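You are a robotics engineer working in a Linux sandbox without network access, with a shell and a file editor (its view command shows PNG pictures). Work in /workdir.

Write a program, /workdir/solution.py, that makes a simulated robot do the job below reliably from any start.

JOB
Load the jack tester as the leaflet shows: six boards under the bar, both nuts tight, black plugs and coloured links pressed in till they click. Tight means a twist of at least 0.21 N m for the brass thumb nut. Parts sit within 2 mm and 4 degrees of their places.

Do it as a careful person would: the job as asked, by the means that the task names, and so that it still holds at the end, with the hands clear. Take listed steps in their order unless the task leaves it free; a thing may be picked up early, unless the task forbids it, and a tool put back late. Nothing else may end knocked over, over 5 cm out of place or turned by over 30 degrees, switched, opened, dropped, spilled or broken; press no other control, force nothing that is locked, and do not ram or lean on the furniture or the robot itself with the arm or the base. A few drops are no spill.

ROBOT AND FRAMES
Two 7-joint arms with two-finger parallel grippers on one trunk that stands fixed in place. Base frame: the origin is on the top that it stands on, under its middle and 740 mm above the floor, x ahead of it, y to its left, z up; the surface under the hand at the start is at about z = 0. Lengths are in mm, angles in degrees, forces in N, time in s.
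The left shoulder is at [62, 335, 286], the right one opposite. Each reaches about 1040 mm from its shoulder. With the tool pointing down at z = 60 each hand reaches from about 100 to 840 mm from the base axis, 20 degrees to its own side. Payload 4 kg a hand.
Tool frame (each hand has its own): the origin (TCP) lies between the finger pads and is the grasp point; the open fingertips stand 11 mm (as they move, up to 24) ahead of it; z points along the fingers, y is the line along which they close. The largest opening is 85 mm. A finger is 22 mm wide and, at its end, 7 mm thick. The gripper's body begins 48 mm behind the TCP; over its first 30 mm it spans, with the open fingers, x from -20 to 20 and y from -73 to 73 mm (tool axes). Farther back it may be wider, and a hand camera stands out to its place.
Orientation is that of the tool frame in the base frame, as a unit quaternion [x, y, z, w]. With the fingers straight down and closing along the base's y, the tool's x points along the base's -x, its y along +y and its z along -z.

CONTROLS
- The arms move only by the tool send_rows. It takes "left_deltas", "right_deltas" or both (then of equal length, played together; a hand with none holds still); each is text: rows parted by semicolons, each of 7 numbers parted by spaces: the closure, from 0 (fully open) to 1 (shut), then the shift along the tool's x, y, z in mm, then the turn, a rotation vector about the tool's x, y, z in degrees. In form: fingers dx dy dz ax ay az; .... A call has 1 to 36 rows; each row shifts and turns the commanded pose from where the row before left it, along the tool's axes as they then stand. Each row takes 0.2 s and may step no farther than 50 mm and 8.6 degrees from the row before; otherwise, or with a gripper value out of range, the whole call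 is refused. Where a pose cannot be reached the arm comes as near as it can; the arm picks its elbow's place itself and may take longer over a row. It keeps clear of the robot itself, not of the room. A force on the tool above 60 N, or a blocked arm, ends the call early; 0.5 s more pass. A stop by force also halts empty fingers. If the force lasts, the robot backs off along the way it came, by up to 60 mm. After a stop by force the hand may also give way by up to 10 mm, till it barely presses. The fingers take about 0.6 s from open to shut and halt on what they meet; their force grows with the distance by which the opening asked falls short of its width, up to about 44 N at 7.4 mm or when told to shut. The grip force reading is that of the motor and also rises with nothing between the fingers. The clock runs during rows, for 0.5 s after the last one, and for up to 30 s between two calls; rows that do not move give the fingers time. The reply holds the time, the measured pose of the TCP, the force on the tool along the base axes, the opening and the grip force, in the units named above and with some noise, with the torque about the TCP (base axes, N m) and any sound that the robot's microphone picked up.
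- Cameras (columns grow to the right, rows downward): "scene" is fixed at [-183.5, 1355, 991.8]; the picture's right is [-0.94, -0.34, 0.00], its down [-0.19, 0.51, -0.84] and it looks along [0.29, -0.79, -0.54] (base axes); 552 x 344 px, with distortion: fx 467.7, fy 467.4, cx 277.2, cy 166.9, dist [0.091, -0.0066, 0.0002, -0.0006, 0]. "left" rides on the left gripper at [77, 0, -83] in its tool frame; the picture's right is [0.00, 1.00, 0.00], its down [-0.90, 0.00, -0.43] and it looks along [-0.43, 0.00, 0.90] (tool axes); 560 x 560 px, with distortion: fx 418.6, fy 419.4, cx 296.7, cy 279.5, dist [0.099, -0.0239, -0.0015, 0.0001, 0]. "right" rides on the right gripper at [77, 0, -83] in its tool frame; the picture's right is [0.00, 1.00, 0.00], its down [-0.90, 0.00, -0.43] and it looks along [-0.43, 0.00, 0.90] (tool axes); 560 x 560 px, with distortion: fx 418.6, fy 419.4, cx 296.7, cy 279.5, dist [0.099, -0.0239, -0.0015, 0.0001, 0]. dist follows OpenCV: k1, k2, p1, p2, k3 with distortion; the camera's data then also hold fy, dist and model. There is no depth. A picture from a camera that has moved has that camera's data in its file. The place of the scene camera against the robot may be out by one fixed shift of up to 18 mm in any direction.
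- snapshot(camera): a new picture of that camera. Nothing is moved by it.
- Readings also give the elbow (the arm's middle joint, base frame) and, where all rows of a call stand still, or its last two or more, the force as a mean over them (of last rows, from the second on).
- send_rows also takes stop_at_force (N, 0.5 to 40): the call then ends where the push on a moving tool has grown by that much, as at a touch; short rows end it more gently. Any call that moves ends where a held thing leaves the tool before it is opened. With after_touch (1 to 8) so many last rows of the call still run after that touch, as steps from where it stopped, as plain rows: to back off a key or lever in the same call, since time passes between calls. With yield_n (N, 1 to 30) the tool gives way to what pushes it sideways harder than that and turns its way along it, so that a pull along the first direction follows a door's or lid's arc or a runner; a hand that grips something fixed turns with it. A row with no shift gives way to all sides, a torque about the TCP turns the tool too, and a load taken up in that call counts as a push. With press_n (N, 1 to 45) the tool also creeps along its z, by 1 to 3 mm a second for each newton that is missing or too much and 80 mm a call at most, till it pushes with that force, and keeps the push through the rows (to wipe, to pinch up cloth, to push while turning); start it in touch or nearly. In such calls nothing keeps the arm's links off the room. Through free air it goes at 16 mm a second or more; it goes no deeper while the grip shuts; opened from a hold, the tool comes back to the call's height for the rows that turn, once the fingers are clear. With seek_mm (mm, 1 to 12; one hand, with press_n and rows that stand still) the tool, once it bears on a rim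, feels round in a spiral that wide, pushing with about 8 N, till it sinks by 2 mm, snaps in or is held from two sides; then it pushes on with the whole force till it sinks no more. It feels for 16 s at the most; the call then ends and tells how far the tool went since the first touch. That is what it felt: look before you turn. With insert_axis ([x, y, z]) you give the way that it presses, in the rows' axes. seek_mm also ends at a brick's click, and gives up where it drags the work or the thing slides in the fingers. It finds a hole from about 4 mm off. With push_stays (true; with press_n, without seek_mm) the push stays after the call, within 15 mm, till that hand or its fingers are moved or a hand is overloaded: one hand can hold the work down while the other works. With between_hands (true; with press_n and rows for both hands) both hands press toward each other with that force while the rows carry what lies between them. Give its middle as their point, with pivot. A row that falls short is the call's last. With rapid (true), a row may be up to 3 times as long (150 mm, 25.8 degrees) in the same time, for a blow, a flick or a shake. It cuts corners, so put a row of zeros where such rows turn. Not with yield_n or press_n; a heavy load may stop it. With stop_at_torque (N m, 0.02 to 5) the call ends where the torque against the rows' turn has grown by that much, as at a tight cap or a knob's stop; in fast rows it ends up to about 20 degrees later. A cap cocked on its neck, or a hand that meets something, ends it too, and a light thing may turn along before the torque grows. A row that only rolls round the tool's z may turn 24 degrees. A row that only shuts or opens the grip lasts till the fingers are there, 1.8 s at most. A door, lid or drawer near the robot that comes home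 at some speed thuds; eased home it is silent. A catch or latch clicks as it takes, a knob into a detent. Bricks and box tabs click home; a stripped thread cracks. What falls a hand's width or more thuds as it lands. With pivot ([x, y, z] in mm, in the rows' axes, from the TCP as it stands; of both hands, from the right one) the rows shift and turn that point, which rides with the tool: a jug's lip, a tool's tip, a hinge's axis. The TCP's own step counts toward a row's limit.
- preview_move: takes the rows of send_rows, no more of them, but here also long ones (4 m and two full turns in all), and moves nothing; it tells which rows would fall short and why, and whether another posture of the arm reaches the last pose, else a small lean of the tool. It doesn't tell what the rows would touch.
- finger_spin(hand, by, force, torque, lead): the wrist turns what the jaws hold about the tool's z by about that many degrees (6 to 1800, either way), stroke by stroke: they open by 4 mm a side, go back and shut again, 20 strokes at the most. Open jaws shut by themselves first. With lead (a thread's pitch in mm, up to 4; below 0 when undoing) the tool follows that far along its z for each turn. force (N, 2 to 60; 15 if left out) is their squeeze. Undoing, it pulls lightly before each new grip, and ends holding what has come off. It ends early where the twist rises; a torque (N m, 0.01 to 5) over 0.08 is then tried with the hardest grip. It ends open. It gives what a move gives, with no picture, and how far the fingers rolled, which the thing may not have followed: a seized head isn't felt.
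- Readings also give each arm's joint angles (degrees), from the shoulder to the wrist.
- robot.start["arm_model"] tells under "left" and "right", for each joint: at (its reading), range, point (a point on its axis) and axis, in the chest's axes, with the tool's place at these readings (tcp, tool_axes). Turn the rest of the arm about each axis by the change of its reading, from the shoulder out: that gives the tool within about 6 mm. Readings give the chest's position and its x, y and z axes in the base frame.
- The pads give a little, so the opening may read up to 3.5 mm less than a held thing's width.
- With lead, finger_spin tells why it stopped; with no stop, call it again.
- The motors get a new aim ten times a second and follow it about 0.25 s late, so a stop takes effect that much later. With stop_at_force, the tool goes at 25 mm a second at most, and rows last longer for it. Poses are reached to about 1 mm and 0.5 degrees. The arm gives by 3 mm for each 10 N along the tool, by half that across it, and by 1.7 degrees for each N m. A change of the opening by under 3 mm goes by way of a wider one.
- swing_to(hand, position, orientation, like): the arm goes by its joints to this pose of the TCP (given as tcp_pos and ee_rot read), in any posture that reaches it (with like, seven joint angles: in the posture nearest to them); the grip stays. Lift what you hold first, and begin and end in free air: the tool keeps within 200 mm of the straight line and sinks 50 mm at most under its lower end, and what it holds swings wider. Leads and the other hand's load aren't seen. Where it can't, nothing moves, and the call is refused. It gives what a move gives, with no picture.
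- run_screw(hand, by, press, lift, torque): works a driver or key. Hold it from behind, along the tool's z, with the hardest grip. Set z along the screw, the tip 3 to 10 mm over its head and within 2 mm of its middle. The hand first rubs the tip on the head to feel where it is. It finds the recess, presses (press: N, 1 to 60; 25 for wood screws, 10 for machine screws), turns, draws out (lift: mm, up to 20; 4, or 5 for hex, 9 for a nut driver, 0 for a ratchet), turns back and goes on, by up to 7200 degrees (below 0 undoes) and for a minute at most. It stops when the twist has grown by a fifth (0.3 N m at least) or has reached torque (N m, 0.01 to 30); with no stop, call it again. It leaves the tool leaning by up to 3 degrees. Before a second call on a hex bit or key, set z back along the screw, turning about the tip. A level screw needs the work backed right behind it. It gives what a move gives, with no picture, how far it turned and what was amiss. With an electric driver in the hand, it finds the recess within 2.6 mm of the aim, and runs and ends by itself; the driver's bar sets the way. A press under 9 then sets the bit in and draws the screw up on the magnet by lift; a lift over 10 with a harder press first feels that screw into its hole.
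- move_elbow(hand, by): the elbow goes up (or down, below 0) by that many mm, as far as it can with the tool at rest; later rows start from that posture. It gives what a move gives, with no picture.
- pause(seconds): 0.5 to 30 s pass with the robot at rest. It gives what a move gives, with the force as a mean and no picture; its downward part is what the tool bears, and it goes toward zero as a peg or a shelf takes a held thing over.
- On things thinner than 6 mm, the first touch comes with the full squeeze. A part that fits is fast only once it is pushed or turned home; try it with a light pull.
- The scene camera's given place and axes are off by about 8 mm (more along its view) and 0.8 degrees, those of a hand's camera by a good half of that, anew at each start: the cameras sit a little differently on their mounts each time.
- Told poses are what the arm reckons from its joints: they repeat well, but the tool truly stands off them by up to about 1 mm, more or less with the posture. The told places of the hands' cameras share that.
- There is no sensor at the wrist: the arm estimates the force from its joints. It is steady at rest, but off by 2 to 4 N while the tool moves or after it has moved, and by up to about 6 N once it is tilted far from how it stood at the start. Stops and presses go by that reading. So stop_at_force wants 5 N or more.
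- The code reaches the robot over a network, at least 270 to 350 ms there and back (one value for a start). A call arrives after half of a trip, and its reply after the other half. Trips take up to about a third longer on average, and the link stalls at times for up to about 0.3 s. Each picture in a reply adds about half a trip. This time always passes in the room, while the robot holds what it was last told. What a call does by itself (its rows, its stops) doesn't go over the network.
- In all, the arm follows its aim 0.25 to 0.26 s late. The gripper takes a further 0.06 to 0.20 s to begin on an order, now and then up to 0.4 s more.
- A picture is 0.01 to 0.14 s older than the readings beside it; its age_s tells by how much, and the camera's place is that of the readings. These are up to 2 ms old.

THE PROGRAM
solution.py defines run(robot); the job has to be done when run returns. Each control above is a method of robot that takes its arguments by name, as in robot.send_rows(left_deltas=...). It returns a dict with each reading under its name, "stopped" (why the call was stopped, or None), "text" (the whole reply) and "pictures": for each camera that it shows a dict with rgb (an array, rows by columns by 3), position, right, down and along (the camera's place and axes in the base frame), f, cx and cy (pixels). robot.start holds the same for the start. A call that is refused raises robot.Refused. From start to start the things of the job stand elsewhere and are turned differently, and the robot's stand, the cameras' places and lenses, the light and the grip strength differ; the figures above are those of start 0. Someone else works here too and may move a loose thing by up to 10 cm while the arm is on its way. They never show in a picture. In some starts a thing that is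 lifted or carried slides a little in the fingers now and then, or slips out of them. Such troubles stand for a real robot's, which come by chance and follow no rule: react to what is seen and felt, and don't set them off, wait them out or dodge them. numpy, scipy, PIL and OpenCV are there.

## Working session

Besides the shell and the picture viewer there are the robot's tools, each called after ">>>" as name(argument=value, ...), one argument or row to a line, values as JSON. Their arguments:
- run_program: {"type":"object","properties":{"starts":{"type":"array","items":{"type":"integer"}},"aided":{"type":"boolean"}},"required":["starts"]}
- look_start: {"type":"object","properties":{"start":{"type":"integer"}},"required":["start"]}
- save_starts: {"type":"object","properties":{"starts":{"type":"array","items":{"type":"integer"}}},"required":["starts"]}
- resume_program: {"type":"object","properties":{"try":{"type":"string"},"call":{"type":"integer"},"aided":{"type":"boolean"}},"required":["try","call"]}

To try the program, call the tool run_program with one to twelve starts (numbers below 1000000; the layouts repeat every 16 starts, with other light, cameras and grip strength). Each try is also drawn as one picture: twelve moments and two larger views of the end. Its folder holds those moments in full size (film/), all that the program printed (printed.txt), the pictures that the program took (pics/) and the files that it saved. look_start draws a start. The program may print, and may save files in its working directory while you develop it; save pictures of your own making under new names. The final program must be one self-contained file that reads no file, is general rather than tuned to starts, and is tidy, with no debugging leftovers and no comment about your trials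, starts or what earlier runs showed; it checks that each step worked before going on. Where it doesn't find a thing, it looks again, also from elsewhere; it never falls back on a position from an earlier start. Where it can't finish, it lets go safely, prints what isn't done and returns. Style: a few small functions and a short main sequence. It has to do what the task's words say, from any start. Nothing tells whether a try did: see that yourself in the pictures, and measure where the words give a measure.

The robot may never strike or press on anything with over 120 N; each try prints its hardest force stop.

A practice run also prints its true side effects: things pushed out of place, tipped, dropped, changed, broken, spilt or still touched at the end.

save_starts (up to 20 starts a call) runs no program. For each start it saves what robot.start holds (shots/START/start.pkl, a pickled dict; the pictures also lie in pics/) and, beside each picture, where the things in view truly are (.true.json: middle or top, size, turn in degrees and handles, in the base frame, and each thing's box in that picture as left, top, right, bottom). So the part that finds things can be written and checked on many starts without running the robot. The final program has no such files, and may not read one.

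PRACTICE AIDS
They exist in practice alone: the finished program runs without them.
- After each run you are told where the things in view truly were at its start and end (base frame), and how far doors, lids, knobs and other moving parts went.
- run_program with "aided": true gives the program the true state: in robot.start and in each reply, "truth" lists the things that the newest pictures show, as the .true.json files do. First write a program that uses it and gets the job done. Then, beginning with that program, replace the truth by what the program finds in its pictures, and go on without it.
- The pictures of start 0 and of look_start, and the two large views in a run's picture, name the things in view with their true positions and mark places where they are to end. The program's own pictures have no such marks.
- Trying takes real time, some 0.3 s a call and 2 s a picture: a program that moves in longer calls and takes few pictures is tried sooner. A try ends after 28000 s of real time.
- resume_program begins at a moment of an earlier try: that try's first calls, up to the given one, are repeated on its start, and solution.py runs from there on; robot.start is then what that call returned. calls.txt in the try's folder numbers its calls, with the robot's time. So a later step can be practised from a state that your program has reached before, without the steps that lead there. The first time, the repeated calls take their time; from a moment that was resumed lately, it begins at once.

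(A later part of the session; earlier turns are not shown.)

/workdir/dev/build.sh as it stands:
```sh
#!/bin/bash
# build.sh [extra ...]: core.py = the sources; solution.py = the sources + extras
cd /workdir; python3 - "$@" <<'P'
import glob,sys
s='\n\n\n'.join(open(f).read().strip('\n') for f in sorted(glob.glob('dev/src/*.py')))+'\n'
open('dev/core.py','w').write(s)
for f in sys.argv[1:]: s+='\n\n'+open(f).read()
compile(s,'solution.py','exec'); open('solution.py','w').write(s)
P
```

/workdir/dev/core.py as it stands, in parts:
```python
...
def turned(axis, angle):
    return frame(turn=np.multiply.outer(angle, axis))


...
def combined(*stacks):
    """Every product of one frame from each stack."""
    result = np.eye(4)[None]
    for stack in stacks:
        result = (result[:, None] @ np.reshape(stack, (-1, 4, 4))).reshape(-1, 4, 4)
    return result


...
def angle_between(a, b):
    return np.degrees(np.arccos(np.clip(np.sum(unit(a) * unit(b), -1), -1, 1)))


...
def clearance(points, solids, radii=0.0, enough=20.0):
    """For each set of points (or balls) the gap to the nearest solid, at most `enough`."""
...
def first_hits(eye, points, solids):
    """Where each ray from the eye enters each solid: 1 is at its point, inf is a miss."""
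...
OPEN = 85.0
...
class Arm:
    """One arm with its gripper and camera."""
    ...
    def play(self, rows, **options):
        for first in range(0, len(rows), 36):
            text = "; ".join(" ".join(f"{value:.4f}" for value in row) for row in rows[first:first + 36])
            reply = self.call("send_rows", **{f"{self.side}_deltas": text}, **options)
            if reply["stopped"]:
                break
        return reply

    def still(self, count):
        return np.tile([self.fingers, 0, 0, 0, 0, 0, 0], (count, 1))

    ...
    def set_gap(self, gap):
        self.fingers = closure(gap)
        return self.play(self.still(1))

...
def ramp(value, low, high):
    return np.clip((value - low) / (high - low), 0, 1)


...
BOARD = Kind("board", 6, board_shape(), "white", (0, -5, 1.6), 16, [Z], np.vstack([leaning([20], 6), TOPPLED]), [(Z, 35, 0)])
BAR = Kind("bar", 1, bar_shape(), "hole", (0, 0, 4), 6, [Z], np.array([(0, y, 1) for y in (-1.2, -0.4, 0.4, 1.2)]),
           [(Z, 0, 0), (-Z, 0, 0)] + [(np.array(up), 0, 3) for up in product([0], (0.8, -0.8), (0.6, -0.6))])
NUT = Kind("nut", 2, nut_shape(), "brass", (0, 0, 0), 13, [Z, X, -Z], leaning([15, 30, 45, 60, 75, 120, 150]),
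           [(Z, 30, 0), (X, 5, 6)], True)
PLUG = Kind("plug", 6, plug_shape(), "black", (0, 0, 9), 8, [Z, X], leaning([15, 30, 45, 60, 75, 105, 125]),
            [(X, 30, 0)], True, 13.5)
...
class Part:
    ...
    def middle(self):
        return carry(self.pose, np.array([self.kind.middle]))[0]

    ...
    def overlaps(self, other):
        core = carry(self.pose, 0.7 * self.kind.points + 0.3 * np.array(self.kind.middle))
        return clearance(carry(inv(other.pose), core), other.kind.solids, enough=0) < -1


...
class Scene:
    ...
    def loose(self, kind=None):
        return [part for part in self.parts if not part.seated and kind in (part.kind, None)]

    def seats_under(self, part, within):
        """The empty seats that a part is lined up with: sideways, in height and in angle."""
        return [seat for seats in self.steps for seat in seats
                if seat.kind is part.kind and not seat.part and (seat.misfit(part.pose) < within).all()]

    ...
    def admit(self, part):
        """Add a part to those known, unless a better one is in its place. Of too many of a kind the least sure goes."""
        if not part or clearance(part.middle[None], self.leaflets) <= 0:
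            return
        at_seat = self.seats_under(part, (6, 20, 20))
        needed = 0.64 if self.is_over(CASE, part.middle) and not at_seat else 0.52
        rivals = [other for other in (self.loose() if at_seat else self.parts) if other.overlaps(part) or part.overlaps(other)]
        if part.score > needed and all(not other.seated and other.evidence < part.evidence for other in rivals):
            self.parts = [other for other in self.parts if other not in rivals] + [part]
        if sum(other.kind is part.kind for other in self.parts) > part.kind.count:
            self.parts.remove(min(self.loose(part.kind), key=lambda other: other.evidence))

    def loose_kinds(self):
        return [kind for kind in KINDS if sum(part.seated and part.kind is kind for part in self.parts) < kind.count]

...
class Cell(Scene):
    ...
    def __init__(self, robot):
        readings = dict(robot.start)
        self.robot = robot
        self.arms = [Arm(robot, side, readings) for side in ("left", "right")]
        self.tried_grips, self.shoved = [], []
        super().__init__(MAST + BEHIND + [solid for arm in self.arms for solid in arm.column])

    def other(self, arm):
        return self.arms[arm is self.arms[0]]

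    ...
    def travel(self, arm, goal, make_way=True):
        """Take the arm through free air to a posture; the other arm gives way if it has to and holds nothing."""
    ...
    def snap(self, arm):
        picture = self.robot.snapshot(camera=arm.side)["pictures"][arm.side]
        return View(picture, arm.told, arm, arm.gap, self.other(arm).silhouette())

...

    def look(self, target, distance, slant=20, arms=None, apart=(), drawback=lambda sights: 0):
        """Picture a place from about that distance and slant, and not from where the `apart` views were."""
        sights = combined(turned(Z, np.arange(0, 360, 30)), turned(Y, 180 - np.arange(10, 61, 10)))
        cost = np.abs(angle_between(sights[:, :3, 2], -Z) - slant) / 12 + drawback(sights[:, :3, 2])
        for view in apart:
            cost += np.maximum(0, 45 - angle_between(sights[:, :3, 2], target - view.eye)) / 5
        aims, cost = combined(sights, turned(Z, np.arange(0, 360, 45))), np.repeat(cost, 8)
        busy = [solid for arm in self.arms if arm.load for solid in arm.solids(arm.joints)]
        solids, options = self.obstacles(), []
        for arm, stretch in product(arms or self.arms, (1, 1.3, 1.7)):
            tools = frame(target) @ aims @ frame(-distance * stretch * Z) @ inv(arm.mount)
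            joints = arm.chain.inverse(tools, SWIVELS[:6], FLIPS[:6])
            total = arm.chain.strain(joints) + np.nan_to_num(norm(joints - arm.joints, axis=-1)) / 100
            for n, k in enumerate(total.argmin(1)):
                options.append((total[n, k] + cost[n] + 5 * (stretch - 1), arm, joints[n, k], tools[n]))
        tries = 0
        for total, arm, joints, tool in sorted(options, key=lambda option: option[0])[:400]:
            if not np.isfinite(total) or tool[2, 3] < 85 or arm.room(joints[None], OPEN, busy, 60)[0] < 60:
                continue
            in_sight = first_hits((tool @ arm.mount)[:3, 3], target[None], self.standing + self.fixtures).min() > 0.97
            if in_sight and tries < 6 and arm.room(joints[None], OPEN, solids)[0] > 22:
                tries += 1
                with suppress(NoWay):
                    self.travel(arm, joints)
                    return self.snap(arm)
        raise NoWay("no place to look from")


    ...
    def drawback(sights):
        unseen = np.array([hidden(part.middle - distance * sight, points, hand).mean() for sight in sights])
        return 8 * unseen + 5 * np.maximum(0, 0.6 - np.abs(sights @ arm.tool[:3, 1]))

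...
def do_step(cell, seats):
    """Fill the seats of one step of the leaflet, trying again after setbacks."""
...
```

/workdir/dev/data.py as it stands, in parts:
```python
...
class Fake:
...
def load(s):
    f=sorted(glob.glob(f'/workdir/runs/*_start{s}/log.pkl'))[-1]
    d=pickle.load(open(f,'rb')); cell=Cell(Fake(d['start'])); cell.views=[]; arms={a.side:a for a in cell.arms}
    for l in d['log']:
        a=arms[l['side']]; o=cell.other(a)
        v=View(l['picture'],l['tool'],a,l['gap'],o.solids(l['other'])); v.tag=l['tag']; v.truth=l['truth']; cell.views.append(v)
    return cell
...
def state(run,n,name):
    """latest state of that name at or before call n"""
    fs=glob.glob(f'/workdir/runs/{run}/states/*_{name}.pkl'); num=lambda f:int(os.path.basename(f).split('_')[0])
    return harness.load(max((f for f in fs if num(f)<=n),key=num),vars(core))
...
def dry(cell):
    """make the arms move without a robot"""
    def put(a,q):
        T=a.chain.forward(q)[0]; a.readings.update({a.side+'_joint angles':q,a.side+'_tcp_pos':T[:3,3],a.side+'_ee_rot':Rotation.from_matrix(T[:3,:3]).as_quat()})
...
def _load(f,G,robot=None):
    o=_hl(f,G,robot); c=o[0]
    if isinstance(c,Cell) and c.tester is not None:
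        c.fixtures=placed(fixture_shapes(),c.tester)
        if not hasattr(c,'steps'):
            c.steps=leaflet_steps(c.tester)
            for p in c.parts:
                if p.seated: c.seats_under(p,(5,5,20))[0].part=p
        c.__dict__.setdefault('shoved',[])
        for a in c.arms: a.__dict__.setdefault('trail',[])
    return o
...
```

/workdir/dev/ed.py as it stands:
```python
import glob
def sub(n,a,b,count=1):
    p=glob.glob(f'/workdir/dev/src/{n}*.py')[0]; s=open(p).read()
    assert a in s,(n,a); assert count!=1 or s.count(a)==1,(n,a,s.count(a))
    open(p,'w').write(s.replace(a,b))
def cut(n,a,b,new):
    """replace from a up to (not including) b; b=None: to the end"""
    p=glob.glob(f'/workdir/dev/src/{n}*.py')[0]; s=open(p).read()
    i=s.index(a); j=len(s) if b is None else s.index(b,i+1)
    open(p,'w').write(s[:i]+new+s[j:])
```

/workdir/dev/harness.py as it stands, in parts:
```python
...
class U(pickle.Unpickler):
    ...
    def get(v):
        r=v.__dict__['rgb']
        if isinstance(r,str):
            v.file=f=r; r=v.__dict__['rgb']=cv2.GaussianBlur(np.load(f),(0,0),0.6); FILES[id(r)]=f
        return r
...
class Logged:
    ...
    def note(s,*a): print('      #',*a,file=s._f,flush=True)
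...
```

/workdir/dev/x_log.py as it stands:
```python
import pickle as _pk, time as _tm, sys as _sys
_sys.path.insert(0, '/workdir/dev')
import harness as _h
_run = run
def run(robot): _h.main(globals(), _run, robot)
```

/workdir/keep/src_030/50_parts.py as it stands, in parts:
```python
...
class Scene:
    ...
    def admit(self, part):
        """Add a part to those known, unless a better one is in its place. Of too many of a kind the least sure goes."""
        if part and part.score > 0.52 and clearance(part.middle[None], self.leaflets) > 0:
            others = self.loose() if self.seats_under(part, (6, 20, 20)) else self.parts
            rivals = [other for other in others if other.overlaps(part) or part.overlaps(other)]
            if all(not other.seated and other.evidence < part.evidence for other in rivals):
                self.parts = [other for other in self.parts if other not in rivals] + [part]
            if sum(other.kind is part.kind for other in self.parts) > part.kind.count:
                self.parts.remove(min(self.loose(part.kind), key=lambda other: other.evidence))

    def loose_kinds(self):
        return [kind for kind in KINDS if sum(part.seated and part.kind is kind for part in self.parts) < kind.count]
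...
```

View /workdir/view/a.jpg

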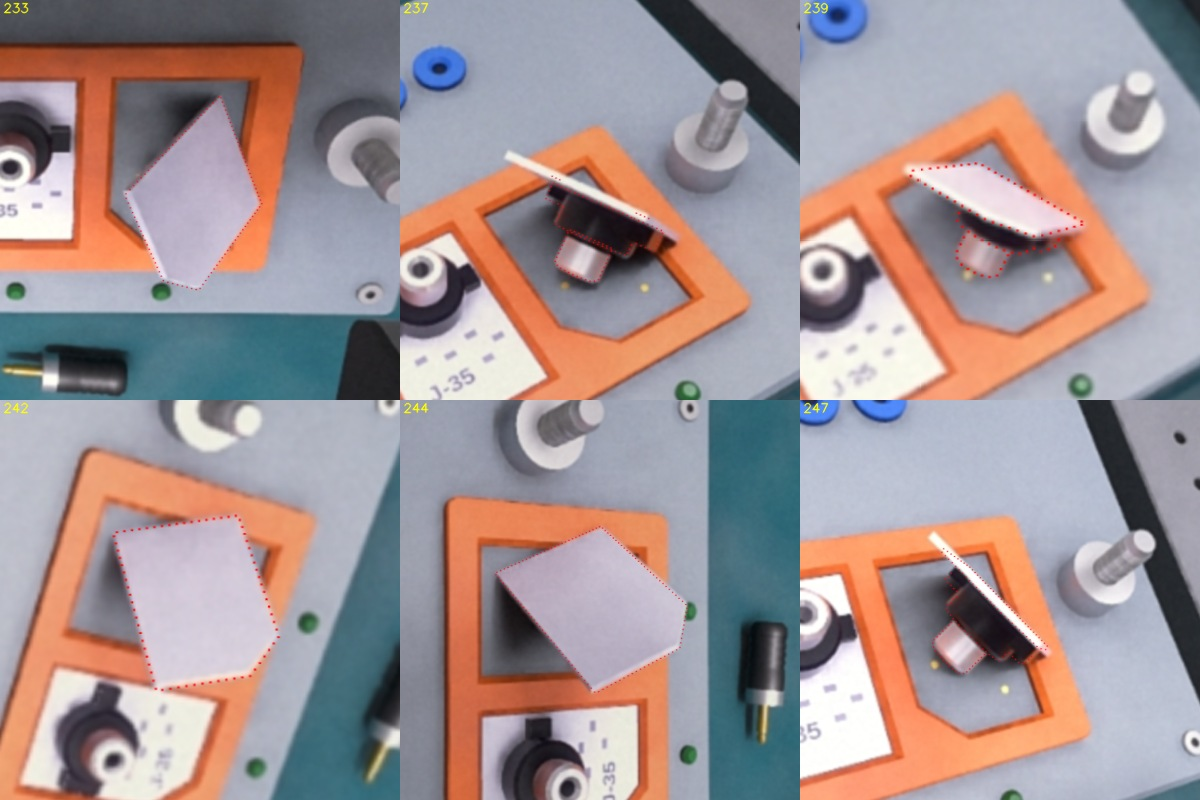

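```bash
cd /workdir/dev; python3 - <<'E'
from ed import *
cut('50','        if not part or clearance(part.middle[None]','    def loose_kinds','''        if part and part.score > 0.52 and clearance(part.middle[None], self.leaflets) > 0:
            others = self.loose() if self.seats_under(part, (6, 20, 20)) else self.parts
            rivals = [other for other in others if other.overlaps(part) or part.overlaps(other)]
            if all(not other.seated and other.evidence < part.evidence for other in rivals):
                self.parts = [other for other in self.parts if other not in rivals] + [part]
            if sum(other.kind is part.kind for other in self.parts) > part.kind.count:
                self.parts.remove(min(self.loose(part.kind), key=lambda other: other.evidence))

''')
sub('60','self.tried_grips, self.shoved = [], []','self.tried_grips, self.shoved, self.looks = [], [], []')
cut('60','    def look(self','        aims, cost = ','''    def sights(self, target, slant, apart):
        """Frames that look along lines of sight to a place, and a cost for each; those that were used lately cost more."""
        sights = combined(turned(Z, np.arange(0, 360, 30)), turned(Y, 180 - np.arange(10, 61, 10)))
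        cost = np.abs(angle_between(sights[:, :3, 2], -Z) - slant) / 12
        for view in apart:
            cost += np.maximum(0, 45 - angle_between(sights[:, :3, 2], target - view.eye)) / 5
        for place, eye in self.looks[-12:]:
            cost += (norm(place - target) < 15) * ramp(angle_between(sights[:, :3, 2], place - eye), 30, 0)
        return sights, cost

    def look(self, target, distance, slant=20, arms=None, apart=(), drawback=lambda sights: 0):
        """Picture a place from about that distance and slant, and not from where the `apart` views were."""
        sights, cost = self.sights(target, slant, apart)
        cost += drawback(sights[:, :3, 2])
''')
sub('60','''            in_sight = first_hits((tool @ arm.mount)[:3, 3], target[None], self.standing + self.fixtures).min() > 0.97
''','''            eye = (tool @ arm.mount)[:3, 3]
            in_sight = first_hits(eye, target[None], self.standing + self.fixtures).min() > 0.97
''')
sub('60','''                    self.travel(arm, joints)
                    return self.snap(arm)''','''                    self.travel(arm, joints)
                    self.looks.append((target, eye))
                    return self.snap(arm)''')
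E
sed -i "s/c.__dict__.setdefault('shoved',\[\])/c.__dict__.setdefault('shoved',[]); c.__dict__.setdefault('looks',[])/" data.py
./build.sh; python3 lint.py
cat > t_a.py <<'E'
from data import *
cell,seat=state('033_start175',242,'fill'); put=dry(cell); Arm.swing=lambda a,s,q:put(a,q)
P=cell.loose(BOARD)[0].middle
for k in range(6):
    out=[]
    for d,s in ((170,30),(300,20)):
        vs=[]
        for _ in range(2):
            vs.append(cell.look(P,d,s,apart=vs)); e=vs[-1].eye-P; out.append((int(np.degrees(np.arctan2(e[1],e[0]))),int(angle_between(e,Z)),int(norm(e))))
    print(out)
E
python3 t_a.py
cat > x_exp.py <<'E'

QUIET = False
def run(robot):
    import harness
    cell, seat = harness.load('/workdir/runs/033_start175/states/242_fill.pkl', globals(), robot)
    cell.looks = []
    do_step(cell, cell.steps[0])
E
./build.sh dev/x_exp.py dev/x_log.py
```

```text
undefined set()
212 [(32, 'route'), (28, 'free_grips'), (26, 'look'), (26, 'layings'), (22, 'holds_of'), (21, 'shoves')] maxline 137 lines 2076
[(-29, 30, 169), (89, 30, 169), (30, 20, 299), (-90, 29, 299)]
[(149, 30, 169), (30, 30, 169), (149, 20, 299), (-60, 30, 299)]
[(-120, 29, 169), (0, 30, 169), (89, 20, 299), (-90, 19, 299)]
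[(-149, 30, 169), (-30, 30, 169), (-179, 20, 299), (60, 29, 299)]
[(29, 30, 169), (150, 30, 169), (60, 19, 299), (-89, 30, 299)]
[(-60, 30, 169), (-149, 40, 169), (0, 20, 299), (150, 30, 299)]
```

>>> resume_program(
  try="033_start175",
  call=242,
  aided=true,
)

```text
start 175: the program ran to its end; ended at 681 s after 56 calls; force stops 0; side effects: none; picture: runs/034_start175/film.png
truly, at the start (base frame, mm): jack board middle [164.0, 431.0, 9.0], turned -41.0 degrees; jack board middle [286.0, 291.0, 15.0], turned 17.0 degrees; jack board middle [86.0, 242.0, 9.0], turned -113.0 degrees; jack board middle [377.0, 295.0, 15.0], turned 15.0 degrees; jack board middle [284.0, 358.0, 15.0], turned 26.0 degrees; jack board middle [456.0, 319.0, 9.0], turned 30.0 degrees; clamp bar middle [455.0, 95.0, 21.0], turned -90.0 degrees; brass thumb nut middle [431.0, -198.0, 11.0], turned -82.0 degrees; brass thumb nut middle [241.0, -250.0, 8.0], turned -117.0 degrees; black test plug middle [443.0, -100.0, 7.0], turned -109.0 degrees; black test plug middle [122.0, -253.0, 7.0], turned 97.0 degrees; black test plug middle [124.0, 12.0, 7.0], turned -77.0 degrees; black test plug middle [190.0, 140.0, 7.0], turned -23.0 degrees; black test plug middle [199.0, -171.0, 7.0], turned -16.0 degrees; black test plug middle [190.0, 20.0, 7.0], turned -5.0 degrees; red link plug middle [126.0, -172.0, 20.0], turned 150.0 degrees
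truly, at the end (base frame, mm): jack board middle [289.0, -5.0, 45.0], turned -90.0 degrees; jack board middle [289.0, 115.0, 45.0], turned -90.0 degrees; jack board middle [289.0, 35.0, 45.0], turned -90.0 degrees; jack board middle [289.0, 155.0, 45.0], turned -90.0 degrees; jack board middle [289.0, 75.0, 45.0], turned -90.0 degrees; jack board middle [289.0, 195.0, 45.0], turned -89.0 degrees; clamp bar middle [455.0, 95.0, 21.0], turned -90.0 degrees; brass thumb nut middle [431.0, -198.0, 11.0], turned -82.0 degrees; black test plug middle [443.0, -100.0, 7.0], turned -109.0 degrees; black test plug middle [122.0, -253.0, 7.0], turned 97.0 degrees; black test plug middle [124.0, 12.0, 7.0], turned -77.0 degrees; black test plug middle [190.0, 140.0, 7.0], turned -23.0 degrees; black test plug middle [199.0, -171.0, 7.0], turned -16.0 degrees; black test plug middle [190.0, 20.0, 7.0], turned -5.0 degrees; red link plug middle [126.0, -172.0, 20.0], turned 150.0 degrees; yellow link plug middle [384.0, -255.0, 20.0], turned -81.0 degrees
real 97 s, cpu 5 s
```

```bash
cd /workdir/dev; cp -r src ../keep/src_034; cat > x_drop.py <<'E'

_put_in, _swing, _watch = put_in, Arm.swing, watch_load
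_D = {'pending': False, 'done': set(), 'rng': None}
def _drop(arm):
    _D['pending'] = False
    note('INJECT', arm.load.part.kind.name, arm.load.part.middle)
    arm.set_gap(min(arm.gap + 14, OPEN)); arm.play(arm.still(2)); arm.set_gap(0)
def put_in(cell, arm, seat):
    if _D['rng'] is None:
        _D['rng'] = np.random.default_rng(int(abs(cell.tester[0, 3]) * 1e6))
    if id(seat) not in _D['done']:
        _D['done'].add(id(seat))
        _D['pending'] = _D['rng'].random() < {BOARD: 0.25, BAR: 0.6, NUT: 0.6, PLUG: 0.35}.get(seat.kind, 0.5)
    return _put_in(cell, arm, seat)
def _sw(arm, start, goal):
    if arm.load and _D['pending'] and _D['rng'].random() < 0.75:
        _D['pending'] = False
        _swing(arm, start, start + (goal - start) * min(1, _D['rng'].uniform(0.3, 1.1)))
        _drop(arm)
        start = arm.joints
    return _swing(arm, start, goal)
Arm.swing = _sw
def watch_load(cell, arm):
    if _D['pending']:
        _drop(arm)
    return _watch(cell, arm)
E
echo 6000 > limit; ./build.sh dev/x_drop.py dev/x_log.py; df -h /workdir | tail -1
```

```text
/dev/vda        252G   29G   53G  36% /
```

>>> run_program(
  starts=[178,179,180,181,182,183,184,185,186,187,204,205],
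  aided=true,
)

```text
start 178: the program ran to its end; ended at 1609 s after 732 calls; force stops 0; side effects: none; picture: runs/035_start178/film.png
truly, at the start (base frame, mm): jack board middle [111.0, 213.0, 9.0], turned -1.0 degrees; jack board middle [300.0, 306.0, 15.0], turned 147.0 degrees; jack board middle [482.0, 316.0, 9.0], turned -180.0 degrees; jack board middle [483.0, 468.0, 9.0], turned 70.0 degrees; jack board middle [435.0, 382.0, 13.0], turned -26.0 degrees; jack board middle [383.0, 508.0, 9.0], turned -171.0 degrees; clamp bar middle [455.0, 95.0, 21.0], turned -90.0 degrees; brass thumb nut middle [409.0, -22.0, 8.0], turned -48.0 degrees; brass thumb nut middle [408.0, 105.0, 8.0], turned 117.0 degrees; black test plug middle [436.0, -241.0, 6.0], turned -135.0 degrees; black test plug middle [446.0, -100.0, 7.0], turned 38.0 degrees; black test plug middle [532.0, -175.0, 7.0], turned -155.0 degrees; black test plug middle [278.0, -249.0, 6.0], turned -91.0 degrees; red link plug middle [408.0, -74.0, 7.0], turned 0.0 degrees; yellow link plug middle [461.0, -295.0, 20.0], turned 140.0 degrees; blue link plug middle [197.0, 70.0, 20.0], turned -61.0 degrees
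truly, at the end (base frame, mm): jack board middle [289.0, 35.0, 45.0], turned -90.0 degrees; jack board middle [289.0, 75.0, 45.0], turned -90.0 degrees; jack board middle [289.0, 115.0, 45.0], turned -90.0 degrees; jack board middle [289.0, 155.0, 45.0], turned -90.0 degrees; jack board middle [289.0, 195.0, 45.0], turned -90.0 degrees; clamp bar middle [455.0, 95.0, 21.0], turned -90.0 degrees; brass thumb nut middle [409.0, -22.0, 8.0], turned -48.0 degrees; brass thumb nut middle [408.0, 105.0, 8.0], turned 117.0 degrees; black test plug middle [436.0, -241.0, 6.0], turned -135.0 degrees; black test plug middle [446.0, -100.0, 7.0], turned 38.0 degrees; black test plug middle [532.0, -175.0, 7.0], turned -155.0 degrees; red link plug middle [408.0, -74.0, 7.0], turned 0.0 degrees; yellow link plug middle [461.0, -295.0, 20.0], turned 140.0 degrees; steel axle middle [260.0, -423.0, 22.0], turned -90.0 degrees
Not done, because no loose board is in sight: board, bar, nut, nut, plug, plug, plug, plug, plug, plug, blue link, yellow link, red link
real 1444 s, cpu 136 s

start 179: the program ran to its end; ended at 2494 s after 956 calls; force stops 0; side effects: none; picture: runs/035_start179/film.png
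truly, at the start (base frame, mm): jack board middle [367.0, 367.0, 9.0], turned 149.0 degrees; jack board middle [442.0, 347.0, 9.0], turned -3.0 degrees; jack board middle [282.0, 254.0, 15.0], turned 23.0 degrees; jack board middle [174.0, 150.0, 9.0], turned 161.0 degrees; jack board middle [358.0, 237.0, 15.0], turned 136.0 degrees; jack board middle [444.0, 197.0, 9.0], turned -53.0 degrees; clamp bar middle [455.0, -5.0, 21.0], turned -90.0 degrees; brass thumb nut middle [427.0, -336.0, 8.0], turned -110.0 degrees; brass thumb nut middle [459.0, -260.0, 8.0], turned 142.0 degrees; black test plug middle [511.0, -201.0, 7.0], turned -138.0 degrees; black test plug middle [127.0, -52.0, 7.0], turned 147.0 degrees; black test plug middle [368.0, -187.0, 14.0], turned -65.0 degrees; black test plug middle [202.0, -103.0, 7.0], turned -32.0 degrees; yellow link plug middle [201.0, 69.0, 20.0], turned 156.0 degrees; blue link plug middle [408.0, -65.0, 20.0], turned 7.0 degrees; leaflet middle [587.0, 84.0, 133.0], turned -89.0 degrees
truly, at the end (base frame, mm): jack board middle [289.0, -105.0, 45.0], turned -90.0 degrees; jack board middle [289.0, -65.0, 45.0], turned -90.0 degrees; jack board middle [289.0, 95.0, 45.0], turned -90.0 degrees; jack board middle [289.0, 55.0, 45.0], turned -90.0 degrees; jack board middle [289.0, 15.0, 45.0], turned -89.0 degrees; jack board middle [289.0, -25.0, 45.0], turned -90.0 degrees; clamp bar middle [297.0, -5.0, 50.0], turned -90.0 degrees; brass thumb nut middle [297.0, -147.0, 62.0], turned -99.0 degrees; brass thumb nut middle [297.0, 137.0, 62.0], turned 174.0 degrees; black test plug middle [297.0, -25.0, 62.0], turned -115.0 degrees; black test plug middle [297.0, 55.0, 62.0], turned 175.0 degrees; black test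 plug middle [296.0, 15.0, 62.0], turned 94.0 degrees; black test plug middle [297.0, -105.0, 62.0], turned 64.0 degrees; black test plug middle [297.0, 95.0, 62.0], turned -57.0 degrees; black test plug middle [297.0, -65.0, 62.0], turned 26.0 degrees; red link plug middle [360.0, 85.0, 43.0], turned -90.0 degrees
The tester is loaded.
real 2322 s, cpu 110 s

start 180: the program ran to its end; ended at 3343 s after 1315 calls; force stops 0; side effects: none; picture: runs/035_start180/film.png
truly, at the start (base frame, mm): jack board middle [126.0, 191.0, 9.0], turned 23.0 degrees; jack board middle [284.0, 149.0, 15.0], turned 176.0 degrees; jack board middle [192.0, -4.0, 9.0], turned 115.0 degrees; jack board middle [422.0, 46.0, 12.0], turned 159.0 degrees; jack board middle [480.0, 110.0, 9.0], turned 171.0 degrees; clamp bar middle [483.0, -160.0, 12.0], turned 88.0 degrees; brass thumb nut middle [192.0, -359.0, 8.0], turned -131.0 degrees; brass thumb nut middle [443.0, -381.0, 8.0], turned -133.0 degrees; black test plug middle [209.0, -88.0, 7.0], turned -103.0 degrees; black test plug middle [177.0, -445.0, 7.0], turned 85.0 degrees; black test plug middle [296.0, -286.0, 14.0], turned -31.0 degrees; black test plug middle [442.0, -302.0, 6.0], turned -168.0 degrees; black test plug middle [130.0, -134.0, 7.0], turned -10.0 degrees; black test plug middle [544.0, -359.0, 7.0], turned -130.0 degrees; red link plug middle [166.0, -302.0, 20.0], turned 122.0 degrees; yellow link plug middle [409.0, -481.0, 15.0], turned 49.0 degrees
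truly, at the end (base frame, mm): jack board middle [289.0, -85.0, 45.0], turned -90.0 degrees; jack board middle [289.0, -165.0, 45.0], turned -89.0 degrees; jack board middle [289.0, -5.0, 45.0], turned -90.0 degrees; jack board middle [290.0, -205.0, 45.0], turned -90.0 degrees; jack board middle [289.0, -125.0, 45.0], turned -90.0 degrees; jack board middle [289.0, -45.0, 45.0], turned -90.0 degrees; clamp bar middle [297.0, -105.0, 50.0], turned -90.0 degrees; brass thumb nut middle [297.0, -247.0, 62.0], turned 111.0 degrees; brass thumb nut middle [297.0, 37.0, 62.0], turned -92.0 degrees; black test plug middle [297.0, -165.0, 62.0], turned -157.0 degrees; black test plug middle [297.0, -45.0, 62.0], turned -37.0 degrees; black test plug middle [297.0, -5.0, 62.0], turned -42.0 degrees; black test plug middle [297.0, -85.0, 62.0], turned -134.0 degrees; black test plug middle [298.0, -205.0, 62.0], turned -147.0 degrees; black test plug middle [297.0, -125.0, 62.0], turned 126.0 degrees; red link plug middle [360.0, -15.0, 43.0], turned -90.0 degrees
The tester is loaded.
real 2840 s, cpu 160 s

start 181: the program ran to its end; ended at 2719 s after 1036 calls; force stops 0; side effects: none; picture: runs/035_start181/film.png
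truly, at the start (base frame, mm): jack board middle [380.0, 382.0, 9.0], turned 58.0 degrees; jack board middle [313.0, 182.0, 14.0], turned 9.0 degrees; jack board middle [364.0, 252.0, 15.0], turned -56.0 degrees; jack board middle [169.0, 397.0, 9.0], turned 2.0 degrees; jack board middle [476.0, 258.0, 9.0], turned 117.0 degrees; jack board middle [61.0, 182.0, 9.0], turned -141.0 degrees; clamp bar middle [455.0, -5.0, 21.0], turned -90.0 degrees; brass thumb nut middle [411.0, 53.0, 8.0], turned 94.0 degrees; brass thumb nut middle [435.0, -299.0, 8.0], turned -115.0 degrees; black test plug middle [161.0, -164.0, 7.0], turned 113.0 degrees; black test plug middle [491.0, -255.0, 7.0], turned 167.0 degrees; black test plug middle [125.0, -100.0, 7.0], turned 44.0 degrees; black test plug middle [225.0, -156.0, 7.0], turned 178.0 degrees; black test plug middle [72.0, -189.0, 7.0], turned -101.0 degrees; black test plug middle [330.0, -336.0, 7.0], turned 98.0 degrees; red link plug middle [198.0, -81.0, 20.0], turned 98.0 degrees
truly, at the end (base frame, mm): jack board middle [289.0, -105.0, 45.0], turned -90.0 degrees; jack board middle [289.0, -25.0, 45.0], turned -90.0 degrees; jack board middle [289.0, 96.0, 45.0], turned -90.0 degrees; jack board middle [289.0, -65.0, 45.0], turned -90.0 degrees; jack board middle [289.0, 55.0, 45.0], turned -90.0 degrees; jack board middle [289.0, 15.0, 45.0], turned -89.0 degrees; clamp bar middle [298.0, -5.0, 50.0], turned -90.0 degrees; brass thumb nut middle [297.0, 137.0, 62.0], turned 68.0 degrees; black test plug middle [297.0, 55.0, 62.0], turned 120.0 degrees; black test plug middle [297.0, -25.0, 62.0], turned -151.0 degrees; black test plug middle [297.0, 96.0, 62.0], turned 4.0 degrees; black test plug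 middle [297.0, -65.0, 62.0], turned -97.0 degrees; black test plug middle [297.0, 16.0, 62.0], turned 68.0 degrees; black test plug middle [297.0, -105.0, 62.0], turned 19.0 degrees; red link plug middle [360.0, 85.0, 43.0], turned 90.0 degrees; yellow link plug middle [360.0, -5.0, 43.0], turned -90.0 degrees
The tester is loaded.
real 2496 s, cpu 137 s

start 182: the program ran to its end; ended at 3182 s after 1318 calls; force stops 0; side effects: none; picture: runs/035_start182/film.png
truly, at the start (base frame, mm): jack board middle [386.0, 369.0, 9.0], turned -6.0 degrees; jack board middle [303.0, 253.0, 15.0], turned -47.0 degrees; jack board middle [295.0, 356.0, 9.0], turned 29.0 degrees; jack board middle [86.0, 205.0, 9.0], turned 25.0 degrees; jack board middle [480.0, 223.0, 9.0], turned 153.0 degrees; jack board middle [473.0, 294.0, 9.0], turned 141.0 degrees; clamp bar middle [455.0, -5.0, 21.0], turned -90.0 degrees; brass thumb nut middle [205.0, -119.0, 8.0], turned -37.0 degrees; brass thumb nut middle [175.0, -316.0, 8.0], turned 176.0 degrees; black test plug middle [186.0, -399.0, 7.0], turned 96.0 degrees; black test plug middle [238.0, -190.0, 7.0], turned 91.0 degrees; black test plug middle [160.0, 68.0, 7.0], turned -111.0 degrees; black test plug middle [156.0, -269.0, 7.0], turned -110.0 degrees; black test plug middle [362.0, -336.0, 7.0], turned 96.0 degrees; black test plug middle [399.0, -134.0, 7.0], turned 167.0 degrees; red link plug middle [441.0, -246.0, 7.0], turned -150.0 degrees
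truly, at the end (base frame, mm): jack board middle [289.0, -105.0, 45.0], turned -90.0 degrees; jack board middle [289.0, -65.0, 45.0], turned -89.0 degrees; clamp bar middle [297.0, -4.0, 50.0], turned -90.0 degrees; brass thumb nut middle [297.0, -147.0, 62.0], turned -146.0 degrees; black test plug middle [204.0, -401.0, 22.0], turned 171.0 degrees; black test plug middle [165.0, 81.0, 22.0], turned -104.0 degrees; red link plug middle [441.0, -246.0, 7.0], turned -150.0 degrees; yellow link plug middle [502.0, -20.0, 20.0], turned 35.0 degrees; blue link plug middle [455.0, -331.0, 7.0], turned -62.0 degrees; steel axle middle [260.0, -523.0, 22.0], turned -90.0 degrees; steel axle middle [260.0, -481.0, 22.0], turned -90.0 degrees; red crank handle middle [315.0, -523.0, 24.0], turned -90.0 degrees; steel axle middle [260.0, -439.0, 22.0], turned -90.0 degrees; brass spacer middle [315.0, -481.0, 16.0], turned -90.0 degrees; steel axle middle [260.0, -397.0, 22.0], turned -90.0 degrees; brass spacer middle [315.0, -439.0, 16.0], turned -90.0 degrees
Not done, because no loose plug is in sight: plug, plug, blue link, yellow link, red link
real 2756 s, cpu 184 s

start 183: the program ran to its end; ended at 3932 s after 1549 calls; force stops 0; side effects: none; picture: runs/035_start183/film.png
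truly, at the start (base frame, mm): jack board middle [376.0, 328.0, 13.0], turned -174.0 degrees; jack board middle [138.0, 103.0, 9.0], turned 173.0 degrees; jack board middle [478.0, 269.0, 9.0], turned -160.0 degrees; jack board middle [408.0, 146.0, 9.0], turned -171.0 degrees; jack board middle [272.0, 203.0, 15.0], turned -143.0 degrees; clamp bar middle [455.0, -5.0, 21.0], turned -90.0 degrees; brass thumb nut middle [210.0, -202.0, 11.0], turned 175.0 degrees; brass thumb nut middle [180.0, -336.0, 8.0], turned 38.0 degrees; black test plug middle [496.0, -71.0, 7.0], turned 148.0 degrees; black test plug middle [500.0, -298.0, 7.0], turned -50.0 degrees; black test plug middle [383.0, -186.0, 7.0], turned -117.0 degrees; black test plug middle [161.0, 30.0, 7.0], turned -109.0 degrees; black test plug middle [121.0, -231.0, 7.0], turned 111.0 degrees; red link plug middle [266.0, -356.0, 20.0], turned 117.0 degrees; yellow link plug middle [491.0, -207.0, 20.0], turned -59.0 degrees; blue link plug middle [404.0, -341.0, 16.0], turned 59.0 degrees
truly, at the end (base frame, mm): jack board middle [289.0, 15.0, 45.0], turned -90.0 degrees; jack board middle [289.0, 55.0, 45.0], turned -90.0 degrees; jack board middle [289.0, -65.0, 45.0], turned -90.0 degrees; jack board middle [289.0, -105.0, 45.0], turned -90.0 degrees; jack board middle [289.0, -25.0, 45.0], turned -90.0 degrees; jack board middle [289.0, 95.0, 45.0], turned -90.0 degrees; clamp bar middle [297.0, -5.0, 50.0], turned -90.0 degrees; brass thumb nut middle [297.0, 137.0, 62.0], turned -89.0 degrees; brass thumb nut middle [297.0, -147.0, 62.0], turned -29.0 degrees; black test plug middle [297.0, 15.0, 62.0], turned 129.0 degrees; black test plug middle [297.0, -25.0, 62.0], turned 133.0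 degrees; black test plug middle [297.0, 55.0, 63.0], turned -112.0 degrees; black test plug middle [297.0, -105.0, 62.0], turned -42.0 degrees; black test plug middle [297.0, -65.0, 62.0], turned -151.0 degrees; black test plug middle [298.0, 95.0, 62.0], turned -119.0 degrees; red link plug middle [360.0, 85.0, 43.0], turned -90.0 degrees
The tester is loaded.
real 3167 s, cpu 149 s

start 184: the program ran to its end; ended at 1501 s after 561 calls; force stops 0; side effects: none; picture: runs/035_start184/film.png
truly, at the start (base frame, mm): jack board middle [327.0, 144.0, 15.0], turned 179.0 degrees; jack board middle [475.0, 151.0, 9.0], turned 24.0 degrees; clamp bar middle [455.0, -105.0, 21.0], turned -90.0 degrees; brass thumb nut middle [434.0, -411.0, 8.0], turned 61.0 degrees; brass thumb nut middle [202.0, -407.0, 8.0], turned 165.0 degrees; black test plug middle [215.0, -183.0, 7.0], turned -88.0 degrees; black test plug middle [161.0, -356.0, 7.0], turned -117.0 degrees; black test plug middle [517.0, -391.0, 7.0], turned 3.0 degrees; black test plug middle [277.0, -290.0, 6.0], turned 103.0 degrees; black test plug middle [348.0, -440.0, 7.0], turned 69.0 degrees; black test plug middle [279.0, -457.0, 7.0], turned -107.0 degrees; red link plug middle [444.0, -307.0, 7.0], turned -42.0 degrees; yellow link plug middle [210.0, -489.0, 20.0], turned 34.0 degrees; blue link plug middle [499.0, -177.0, 20.0], turned 122.0 degrees; black push rivet middle [370.0, -581.0, 12.0], turned -90.0 degrees; black push rivet middle [370.0, -623.0, 12.0], turned -90.0 degrees
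truly, at the end (base frame, mm): jack board middle [289.0, -205.0, 45.0], turned -90.0 degrees; jack board middle [289.0, -85.0, 45.0], turned -90.0 degrees; jack board middle [289.0, -125.0, 45.0], turned -90.0 degrees; jack board middle [289.0, -165.0, 45.0], turned -90.0 degrees; clamp bar middle [415.0, -115.0, 4.0], turned -91.0 degrees; brass thumb nut middle [434.0, -411.0, 8.0], turned 61.0 degrees; brass thumb nut middle [202.0, -407.0, 8.0], turned 165.0 degrees; black test plug middle [215.0, -183.0, 7.0], turned -88.0 degrees; black test plug middle [161.0, -356.0, 7.0], turned -117.0 degrees; black test plug middle [517.0, -391.0, 7.0], turned 3.0 degrees; black test plug middle [348.0, -440.0, 7.0], turned 69.0 degrees; black test plug middle [279.0, -457.0, 7.0], turned -107.0 degrees; red link plug middle [444.0, -307.0, 7.0], turned -42.0 degrees; yellow link plug middle [210.0, -489.0, 20.0], turned 34.0 degrees; blue link plug middle [499.0, -177.0, 20.0], turned 122.0 degrees; steel axle middle [260.0, -581.0, 22.0], turned -90.0 degrees
Not done, because there were too many setbacks: bar, nut, nut, plug, plug, plug, plug, plug, plug, blue link, yellow link, red link
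real 1593 s, cpu 358 s

start 185: the program ran to its end; ended at 3381 s after 1356 calls; force stops 0; side effects: none; picture: runs/035_start185/film.png
truly, at the start (base frame, mm): jack board middle [292.0, 206.0, 15.0], turned 66.0 degrees; jack board middle [190.0, 293.0, 9.0], turned -65.0 degrees; jack board middle [165.0, -90.0, 9.0], turned 100.0 degrees; jack board middle [116.0, 167.0, 9.0], turned -179.0 degrees; jack board middle [386.0, 223.0, 14.0], turned -150.0 degrees; clamp bar middle [463.0, 110.0, 15.0], turned 94.0 degrees; brass thumb nut middle [195.0, -143.0, 8.0], turned -85.0 degrees; brass thumb nut middle [456.0, -195.0, 13.0], turned -107.0 degrees; black test plug middle [376.0, -286.0, 18.0], turned 107.0 degrees; black test plug middle [108.0, -450.0, 7.0], turned -79.0 degrees; black test plug middle [540.0, -366.0, 7.0], turned -11.0 degrees; black test plug middle [584.0, -399.0, 7.0], turned 10.0 degrees; black test plug middle [478.0, -426.0, 7.0], turned 82.0 degrees; red link plug middle [150.0, -231.0, 20.0], turned -55.0 degrees; yellow link plug middle [198.0, -347.0, 7.0], turned 146.0 degrees; blue link plug middle [451.0, -283.0, 20.0], turned 82.0 degrees
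truly, at the end (base frame, mm): jack board middle [289.0, -5.0, 45.0], turned -90.0 degrees; jack board middle [289.0, -125.0, 45.0], turned -90.0 degrees; jack board middle [289.0, -205.0, 45.0], turned -90.0 degrees; jack board middle [289.0, -165.0, 45.0], turned -90.0 degrees; jack board middle [289.0, -85.0, 45.0], turned -90.0 degrees; jack board middle [289.0, -45.0, 45.0], turned -90.0 degrees; clamp bar middle [297.0, -105.0, 50.0], turned 90.0 degrees; brass thumb nut middle [297.0, 37.0, 62.0], turned -86.0 degrees; brass thumb nut middle [297.0, -247.0, 62.0], turned -171.0 degrees; black test plug middle [297.0, -205.0, 62.0], turned 14.0 degrees; black test plug middle [297.0, -45.0, 63.0], turned -130.0 degrees; black test plug middle [297.0, -5.0, 62.0], turned -146.0 degrees; black test plug middle [297.0, -125.0, 62.0], turned 91.0 degrees; black test plug middle [297.0, -165.0, 63.0], turned 170.0 degrees; black test plug middle [297.0, -85.0, 62.0], turned -79.0 degrees; red link plug middle [360.0, -15.0, 43.0], turned 90.0 degrees
The tester is loaded.
real 2893 s, cpu 142 s

start 186: the program ran to its end; ended at 3187 s after 1152 calls; force stops 0; side effects: none; picture: runs/035_start186/film.png
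truly, at the start (base frame, mm): jack board middle [413.0, 405.0, 9.0], turned -52.0 degrees; jack board middle [228.0, 347.0, 9.0], turned -102.0 degrees; jack board middle [187.0, 23.0, 9.0], turned 130.0 degrees; jack board middle [68.0, 85.0, 9.0], turned -139.0 degrees; jack board middle [511.0, 234.0, 9.0], turned -81.0 degrees; jack board middle [168.0, 107.0, 9.0], turned -19.0 degrees; clamp bar middle [455.0, -5.0, 21.0], turned -90.0 degrees; brass thumb nut middle [434.0, -357.0, 8.0], turned 34.0 degrees; brass thumb nut middle [295.0, -238.0, 25.0], turned -82.0 degrees; black test plug middle [186.0, -80.0, 7.0], turned -75.0 degrees; black test plug middle [354.0, -363.0, 6.0], turned 95.0 degrees; black test plug middle [185.0, -138.0, 7.0], turned 98.0 degrees; black test plug middle [348.0, -186.0, 18.0], turned 137.0 degrees; black test plug middle [217.0, -282.0, 24.0], turned 175.0 degrees; red link plug middle [163.0, -291.0, 20.0], turned -48.0 degrees; yellow link plug middle [436.0, -236.0, 20.0], turned -19.0 degrees
truly, at the end (base frame, mm): jack board middle [289.0, -105.0, 45.0], turned -90.0 degrees; jack board middle [289.0, -65.0, 45.0], turned -90.0 degrees; jack board middle [289.0, 55.0, 45.0], turned -90.0 degrees; jack board middle [289.0, 15.0, 45.0], turned -90.0 degrees; jack board middle [289.0, -25.0, 45.0], turned -90.0 degrees; jack board middle [289.0, 95.0, 45.0], turned -90.0 degrees; clamp bar middle [297.0, -5.0, 50.0], turned -90.0 degrees; brass thumb nut middle [297.0, -147.0, 62.0], turned 64.0 degrees; brass thumb nut middle [297.0, 137.0, 62.0], turned 1.0 degrees; black test plug middle [297.0, -25.0, 62.0], turned 85.0 degrees; black test plug middle [297.0, 55.0, 62.0], turned -87.0 degrees; black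 test plug middle [297.0, -65.0, 62.0], turned 171.0 degrees; black test plug middle [297.0, 15.0, 62.0], turned 116.0 degrees; black test plug middle [297.0, -105.0, 62.0], turned 62.0 degrees; black test plug middle [297.0, 95.0, 62.0], turned 62.0 degrees; red link plug middle [360.0, 85.0, 43.0], turned -90.0 degrees
The tester is loaded.
real 2892 s, cpu 139 s

start 187: the program ran to its end; ended at 3279 s after 1314 calls; force stops 0; side effects: none; picture: runs/035_start187/film.png
truly, at the start (base frame, mm): jack board middle [401.0, 620.0, 14.0], turned -72.0 degrees; jack board middle [329.0, 486.0, 14.0], turned -92.0 degrees; jack board middle [325.0, 697.0, 9.0], turned 152.0 degrees; jack board middle [182.0, 363.0, 9.0], turned 140.0 degrees; jack board middle [90.0, 646.0, 9.0], turned -130.0 degrees; clamp bar middle [485.0, 133.0, 7.0], turned -89.0 degrees; brass thumb nut middle [442.0, -60.0, 8.0], turned -80.0 degrees; brass thumb nut middle [175.0, -16.0, 8.0], turned -135.0 degrees; black test plug middle [225.0, 189.0, 7.0], turned -159.0 degrees; black test plug middle [260.0, -3.0, 25.0], turned 80.0 degrees; black test plug middle [278.0, 115.0, 7.0], turned 112.0 degrees; black test plug middle [104.0, 13.0, 7.0], turned 15.0 degrees; black test plug middle [442.0, 126.0, 6.0], turned 51.0 degrees; black test plug middle [414.0, 258.0, 8.0], turned 56.0 degrees; red link plug middle [194.0, 61.0, 7.0], turned 108.0 degrees; yellow link plug middle [155.0, 191.0, 20.0], turned -140.0 degrees
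truly, at the end (base frame, mm): jack board middle [289.0, 355.0, 45.0], turned -90.0 degrees; jack board middle [289.0, 315.0, 45.0], turned -90.0 degrees; jack board middle [289.0, 395.0, 45.0], turned -90.0 degrees; jack board middle [289.0, 275.0, 45.0], turned -90.0 degrees; jack board middle [289.0, 195.0, 45.0], turned -90.0 degrees; jack board middle [289.0, 235.0, 45.0], turned -90.0 degrees; clamp bar middle [297.0, 296.0, 50.0], turned -90.0 degrees; brass thumb nut middle [297.0, 437.0, 62.0], turned -27.0 degrees; brass thumb nut middle [297.0, 153.0, 62.0], turned -127.0 degrees; black test plug middle [195.0, 286.0, 22.0], turned -18.0 degrees; black test plug middle [297.0, 395.0, 62.0], turned -158.0 degrees; black test plug middle [297.0, 235.0, 62.0], turned -157.0 degrees; black test plug middle [297.0, 355.0, 62.0], turned -102.0 degrees; black test plug middle [297.0, 275.0, 62.0], turned 119.0 degrees; black test plug middle [297.0, 315.0, 62.0], turned 149.0 degrees; red link plug middle [194.0, 61.0, 7.0], turned 108.0 degrees
Not done, because no loose plug is in sight: plug, blue link, yellow link, red link
real 2935 s, cpu 178 s

start 204: the program ran to its end; ended at 2919 s after 1176 calls; force stops 0; side effects: none; picture: runs/035_start204/film.png
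truly, at the start (base frame, mm): jack board middle [225.0, 93.0, 15.0], turned 105.0 degrees; jack board middle [108.0, 193.0, 9.0], turned -8.0 degrees; jack board middle [122.0, 57.0, 9.0], turned 33.0 degrees; jack board middle [25.0, -142.0, 9.0], turned -145.0 degrees; jack board middle [134.0, -56.0, 9.0], turned 33.0 degrees; jack board middle [439.0, 65.0, 9.0], turned -152.0 degrees; clamp bar middle [405.0, -155.0, 21.0], turned -90.0 degrees; brass thumb nut middle [149.0, -375.0, 8.0], turned -106.0 degrees; brass thumb nut middle [447.0, -114.0, 8.0], turned 13.0 degrees; black test plug middle [401.0, -404.0, 7.0], turned 137.0 degrees; black test plug middle [143.0, -142.0, 7.0], turned 139.0 degrees; black test plug middle [437.0, -474.0, 7.0], turned -6.0 degrees; black test plug middle [443.0, -155.0, 7.0], turned -170.0 degrees; black test plug middle [-22.0, -316.0, 7.0], turned -148.0 degrees; black test plug middle [91.0, -530.0, 7.0], turned -19.0 degrees; red link plug middle [415.0, -351.0, 20.0], turned -53.0 degrees
truly, at the end (base frame, mm): jack board middle [239.0, -135.0, 45.0], turned -90.0 degrees; jack board middle [239.0, -255.0, 45.0], turned -90.0 degrees; jack board middle [239.0, -95.0, 45.0], turned -90.0 degrees; jack board middle [239.0, -215.0, 45.0], turned -90.0 degrees; jack board middle [239.0, -175.0, 45.0], turned -90.0 degrees; jack board middle [239.0, -55.0, 45.0], turned -90.0 degrees; clamp bar middle [247.0, -155.0, 50.0], turned -90.0 degrees; brass thumb nut middle [247.0, -297.0, 62.0], turned -154.0 degrees; brass thumb nut middle [247.0, -13.0, 62.0], turned 28.0 degrees; black test plug middle [247.0, -135.0, 62.0], turned -137.0 degrees; black test plug middle [247.0, -175.0, 62.0], turned 44.0 degrees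; black test plug middle [247.0, -55.0, 62.0], turned -136.0 degrees; black test plug middle [247.0, -215.0, 62.0], turned -156.0 degrees; black test plug middle [247.0, -256.0, 62.0], turned -43.0 degrees; black test plug middle [247.0, -95.0, 62.0], turned 64.0 degrees; red link plug middle [310.0, -65.0, 43.0], turned -90.0 degrees
The tester is loaded.
real 2626 s, cpu 123 s

start 205: the program ran to its end; ended at 3962 s after 1627 calls; force stops 0; side effects: none; picture: runs/035_start205/film.png
truly, at the start (base frame, mm): jack board middle [84.0, 667.0, 9.0], turned -149.0 degrees; jack board middle [361.0, 681.0, 15.0], turned -113.0 degrees; jack board middle [222.0, 547.0, 9.0], turned 179.0 degrees; jack board middle [325.0, 815.0, 9.0], turned -117.0 degrees; jack board middle [262.0, 724.0, 14.0], turned 50.0 degrees; jack board middle [416.0, 786.0, 9.0], turned -34.0 degrees; clamp bar middle [455.0, 395.0, 21.0], turned -90.0 degrees; brass thumb nut middle [280.0, 215.0, 14.0], turned -180.0 degrees; brass thumb nut middle [191.0, 120.0, 8.0], turned -56.0 degrees; black test plug middle [509.0, 72.0, 7.0], turned 75.0 degrees; black test plug middle [373.0, 213.0, 14.0], turned 69.0 degrees; black test plug middle [111.0, 166.0, 7.0], turned -44.0 degrees; black test plug middle [616.0, 194.0, 7.0], turned -167.0 degrees; black test plug middle [230.0, 18.0, 18.0], turned 25.0 degrees; black test plug middle [565.0, 128.0, 7.0], turned -18.0 degrees; red link plug middle [362.0, 50.0, 20.0], turned -116.0 degrees
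truly, at the end (base frame, mm): jack board middle [289.0, 375.0, 45.0], turned -90.0 degrees; jack board middle [289.0, 455.0, 45.0], turned -90.0 degrees; jack board middle [289.0, 295.0, 45.0], turned -90.0 degrees; jack board middle [289.0, 415.0, 45.0], turned -91.0 degrees; jack board middle [289.0, 335.0, 45.0], turned -90.0 degrees; jack board middle [289.0, 495.0, 45.0], turned -89.0 degrees; clamp bar middle [297.0, 394.0, 50.0], turned -90.0 degrees; brass thumb nut middle [297.0, 253.0, 62.0], turned 46.0 degrees; brass thumb nut middle [297.0, 537.0, 62.0], turned 26.0 degrees; black test plug middle [297.0, 455.0, 62.0], turned -125.0 degrees; black test plug middle [297.0, 335.0, 62.0], turned 92.0 degrees; black test plug middle [297.0, 375.0, 62.0], turned -153.0 degrees; black test plug middle [297.0, 415.0, 62.0], turned -151.0 degrees; black test plug middle [185.0, -3.0, 22.0], turned 10.0 degrees; black test plug middle [297.0, 495.0, 62.0], turned -126.0 degrees; red link plug middle [362.0, 50.0, 20.0], turned -116.0 degrees
Not done, because no loose plug is in sight: plug, blue link, yellow link, red link
real 3355 s, cpu 196 s
```

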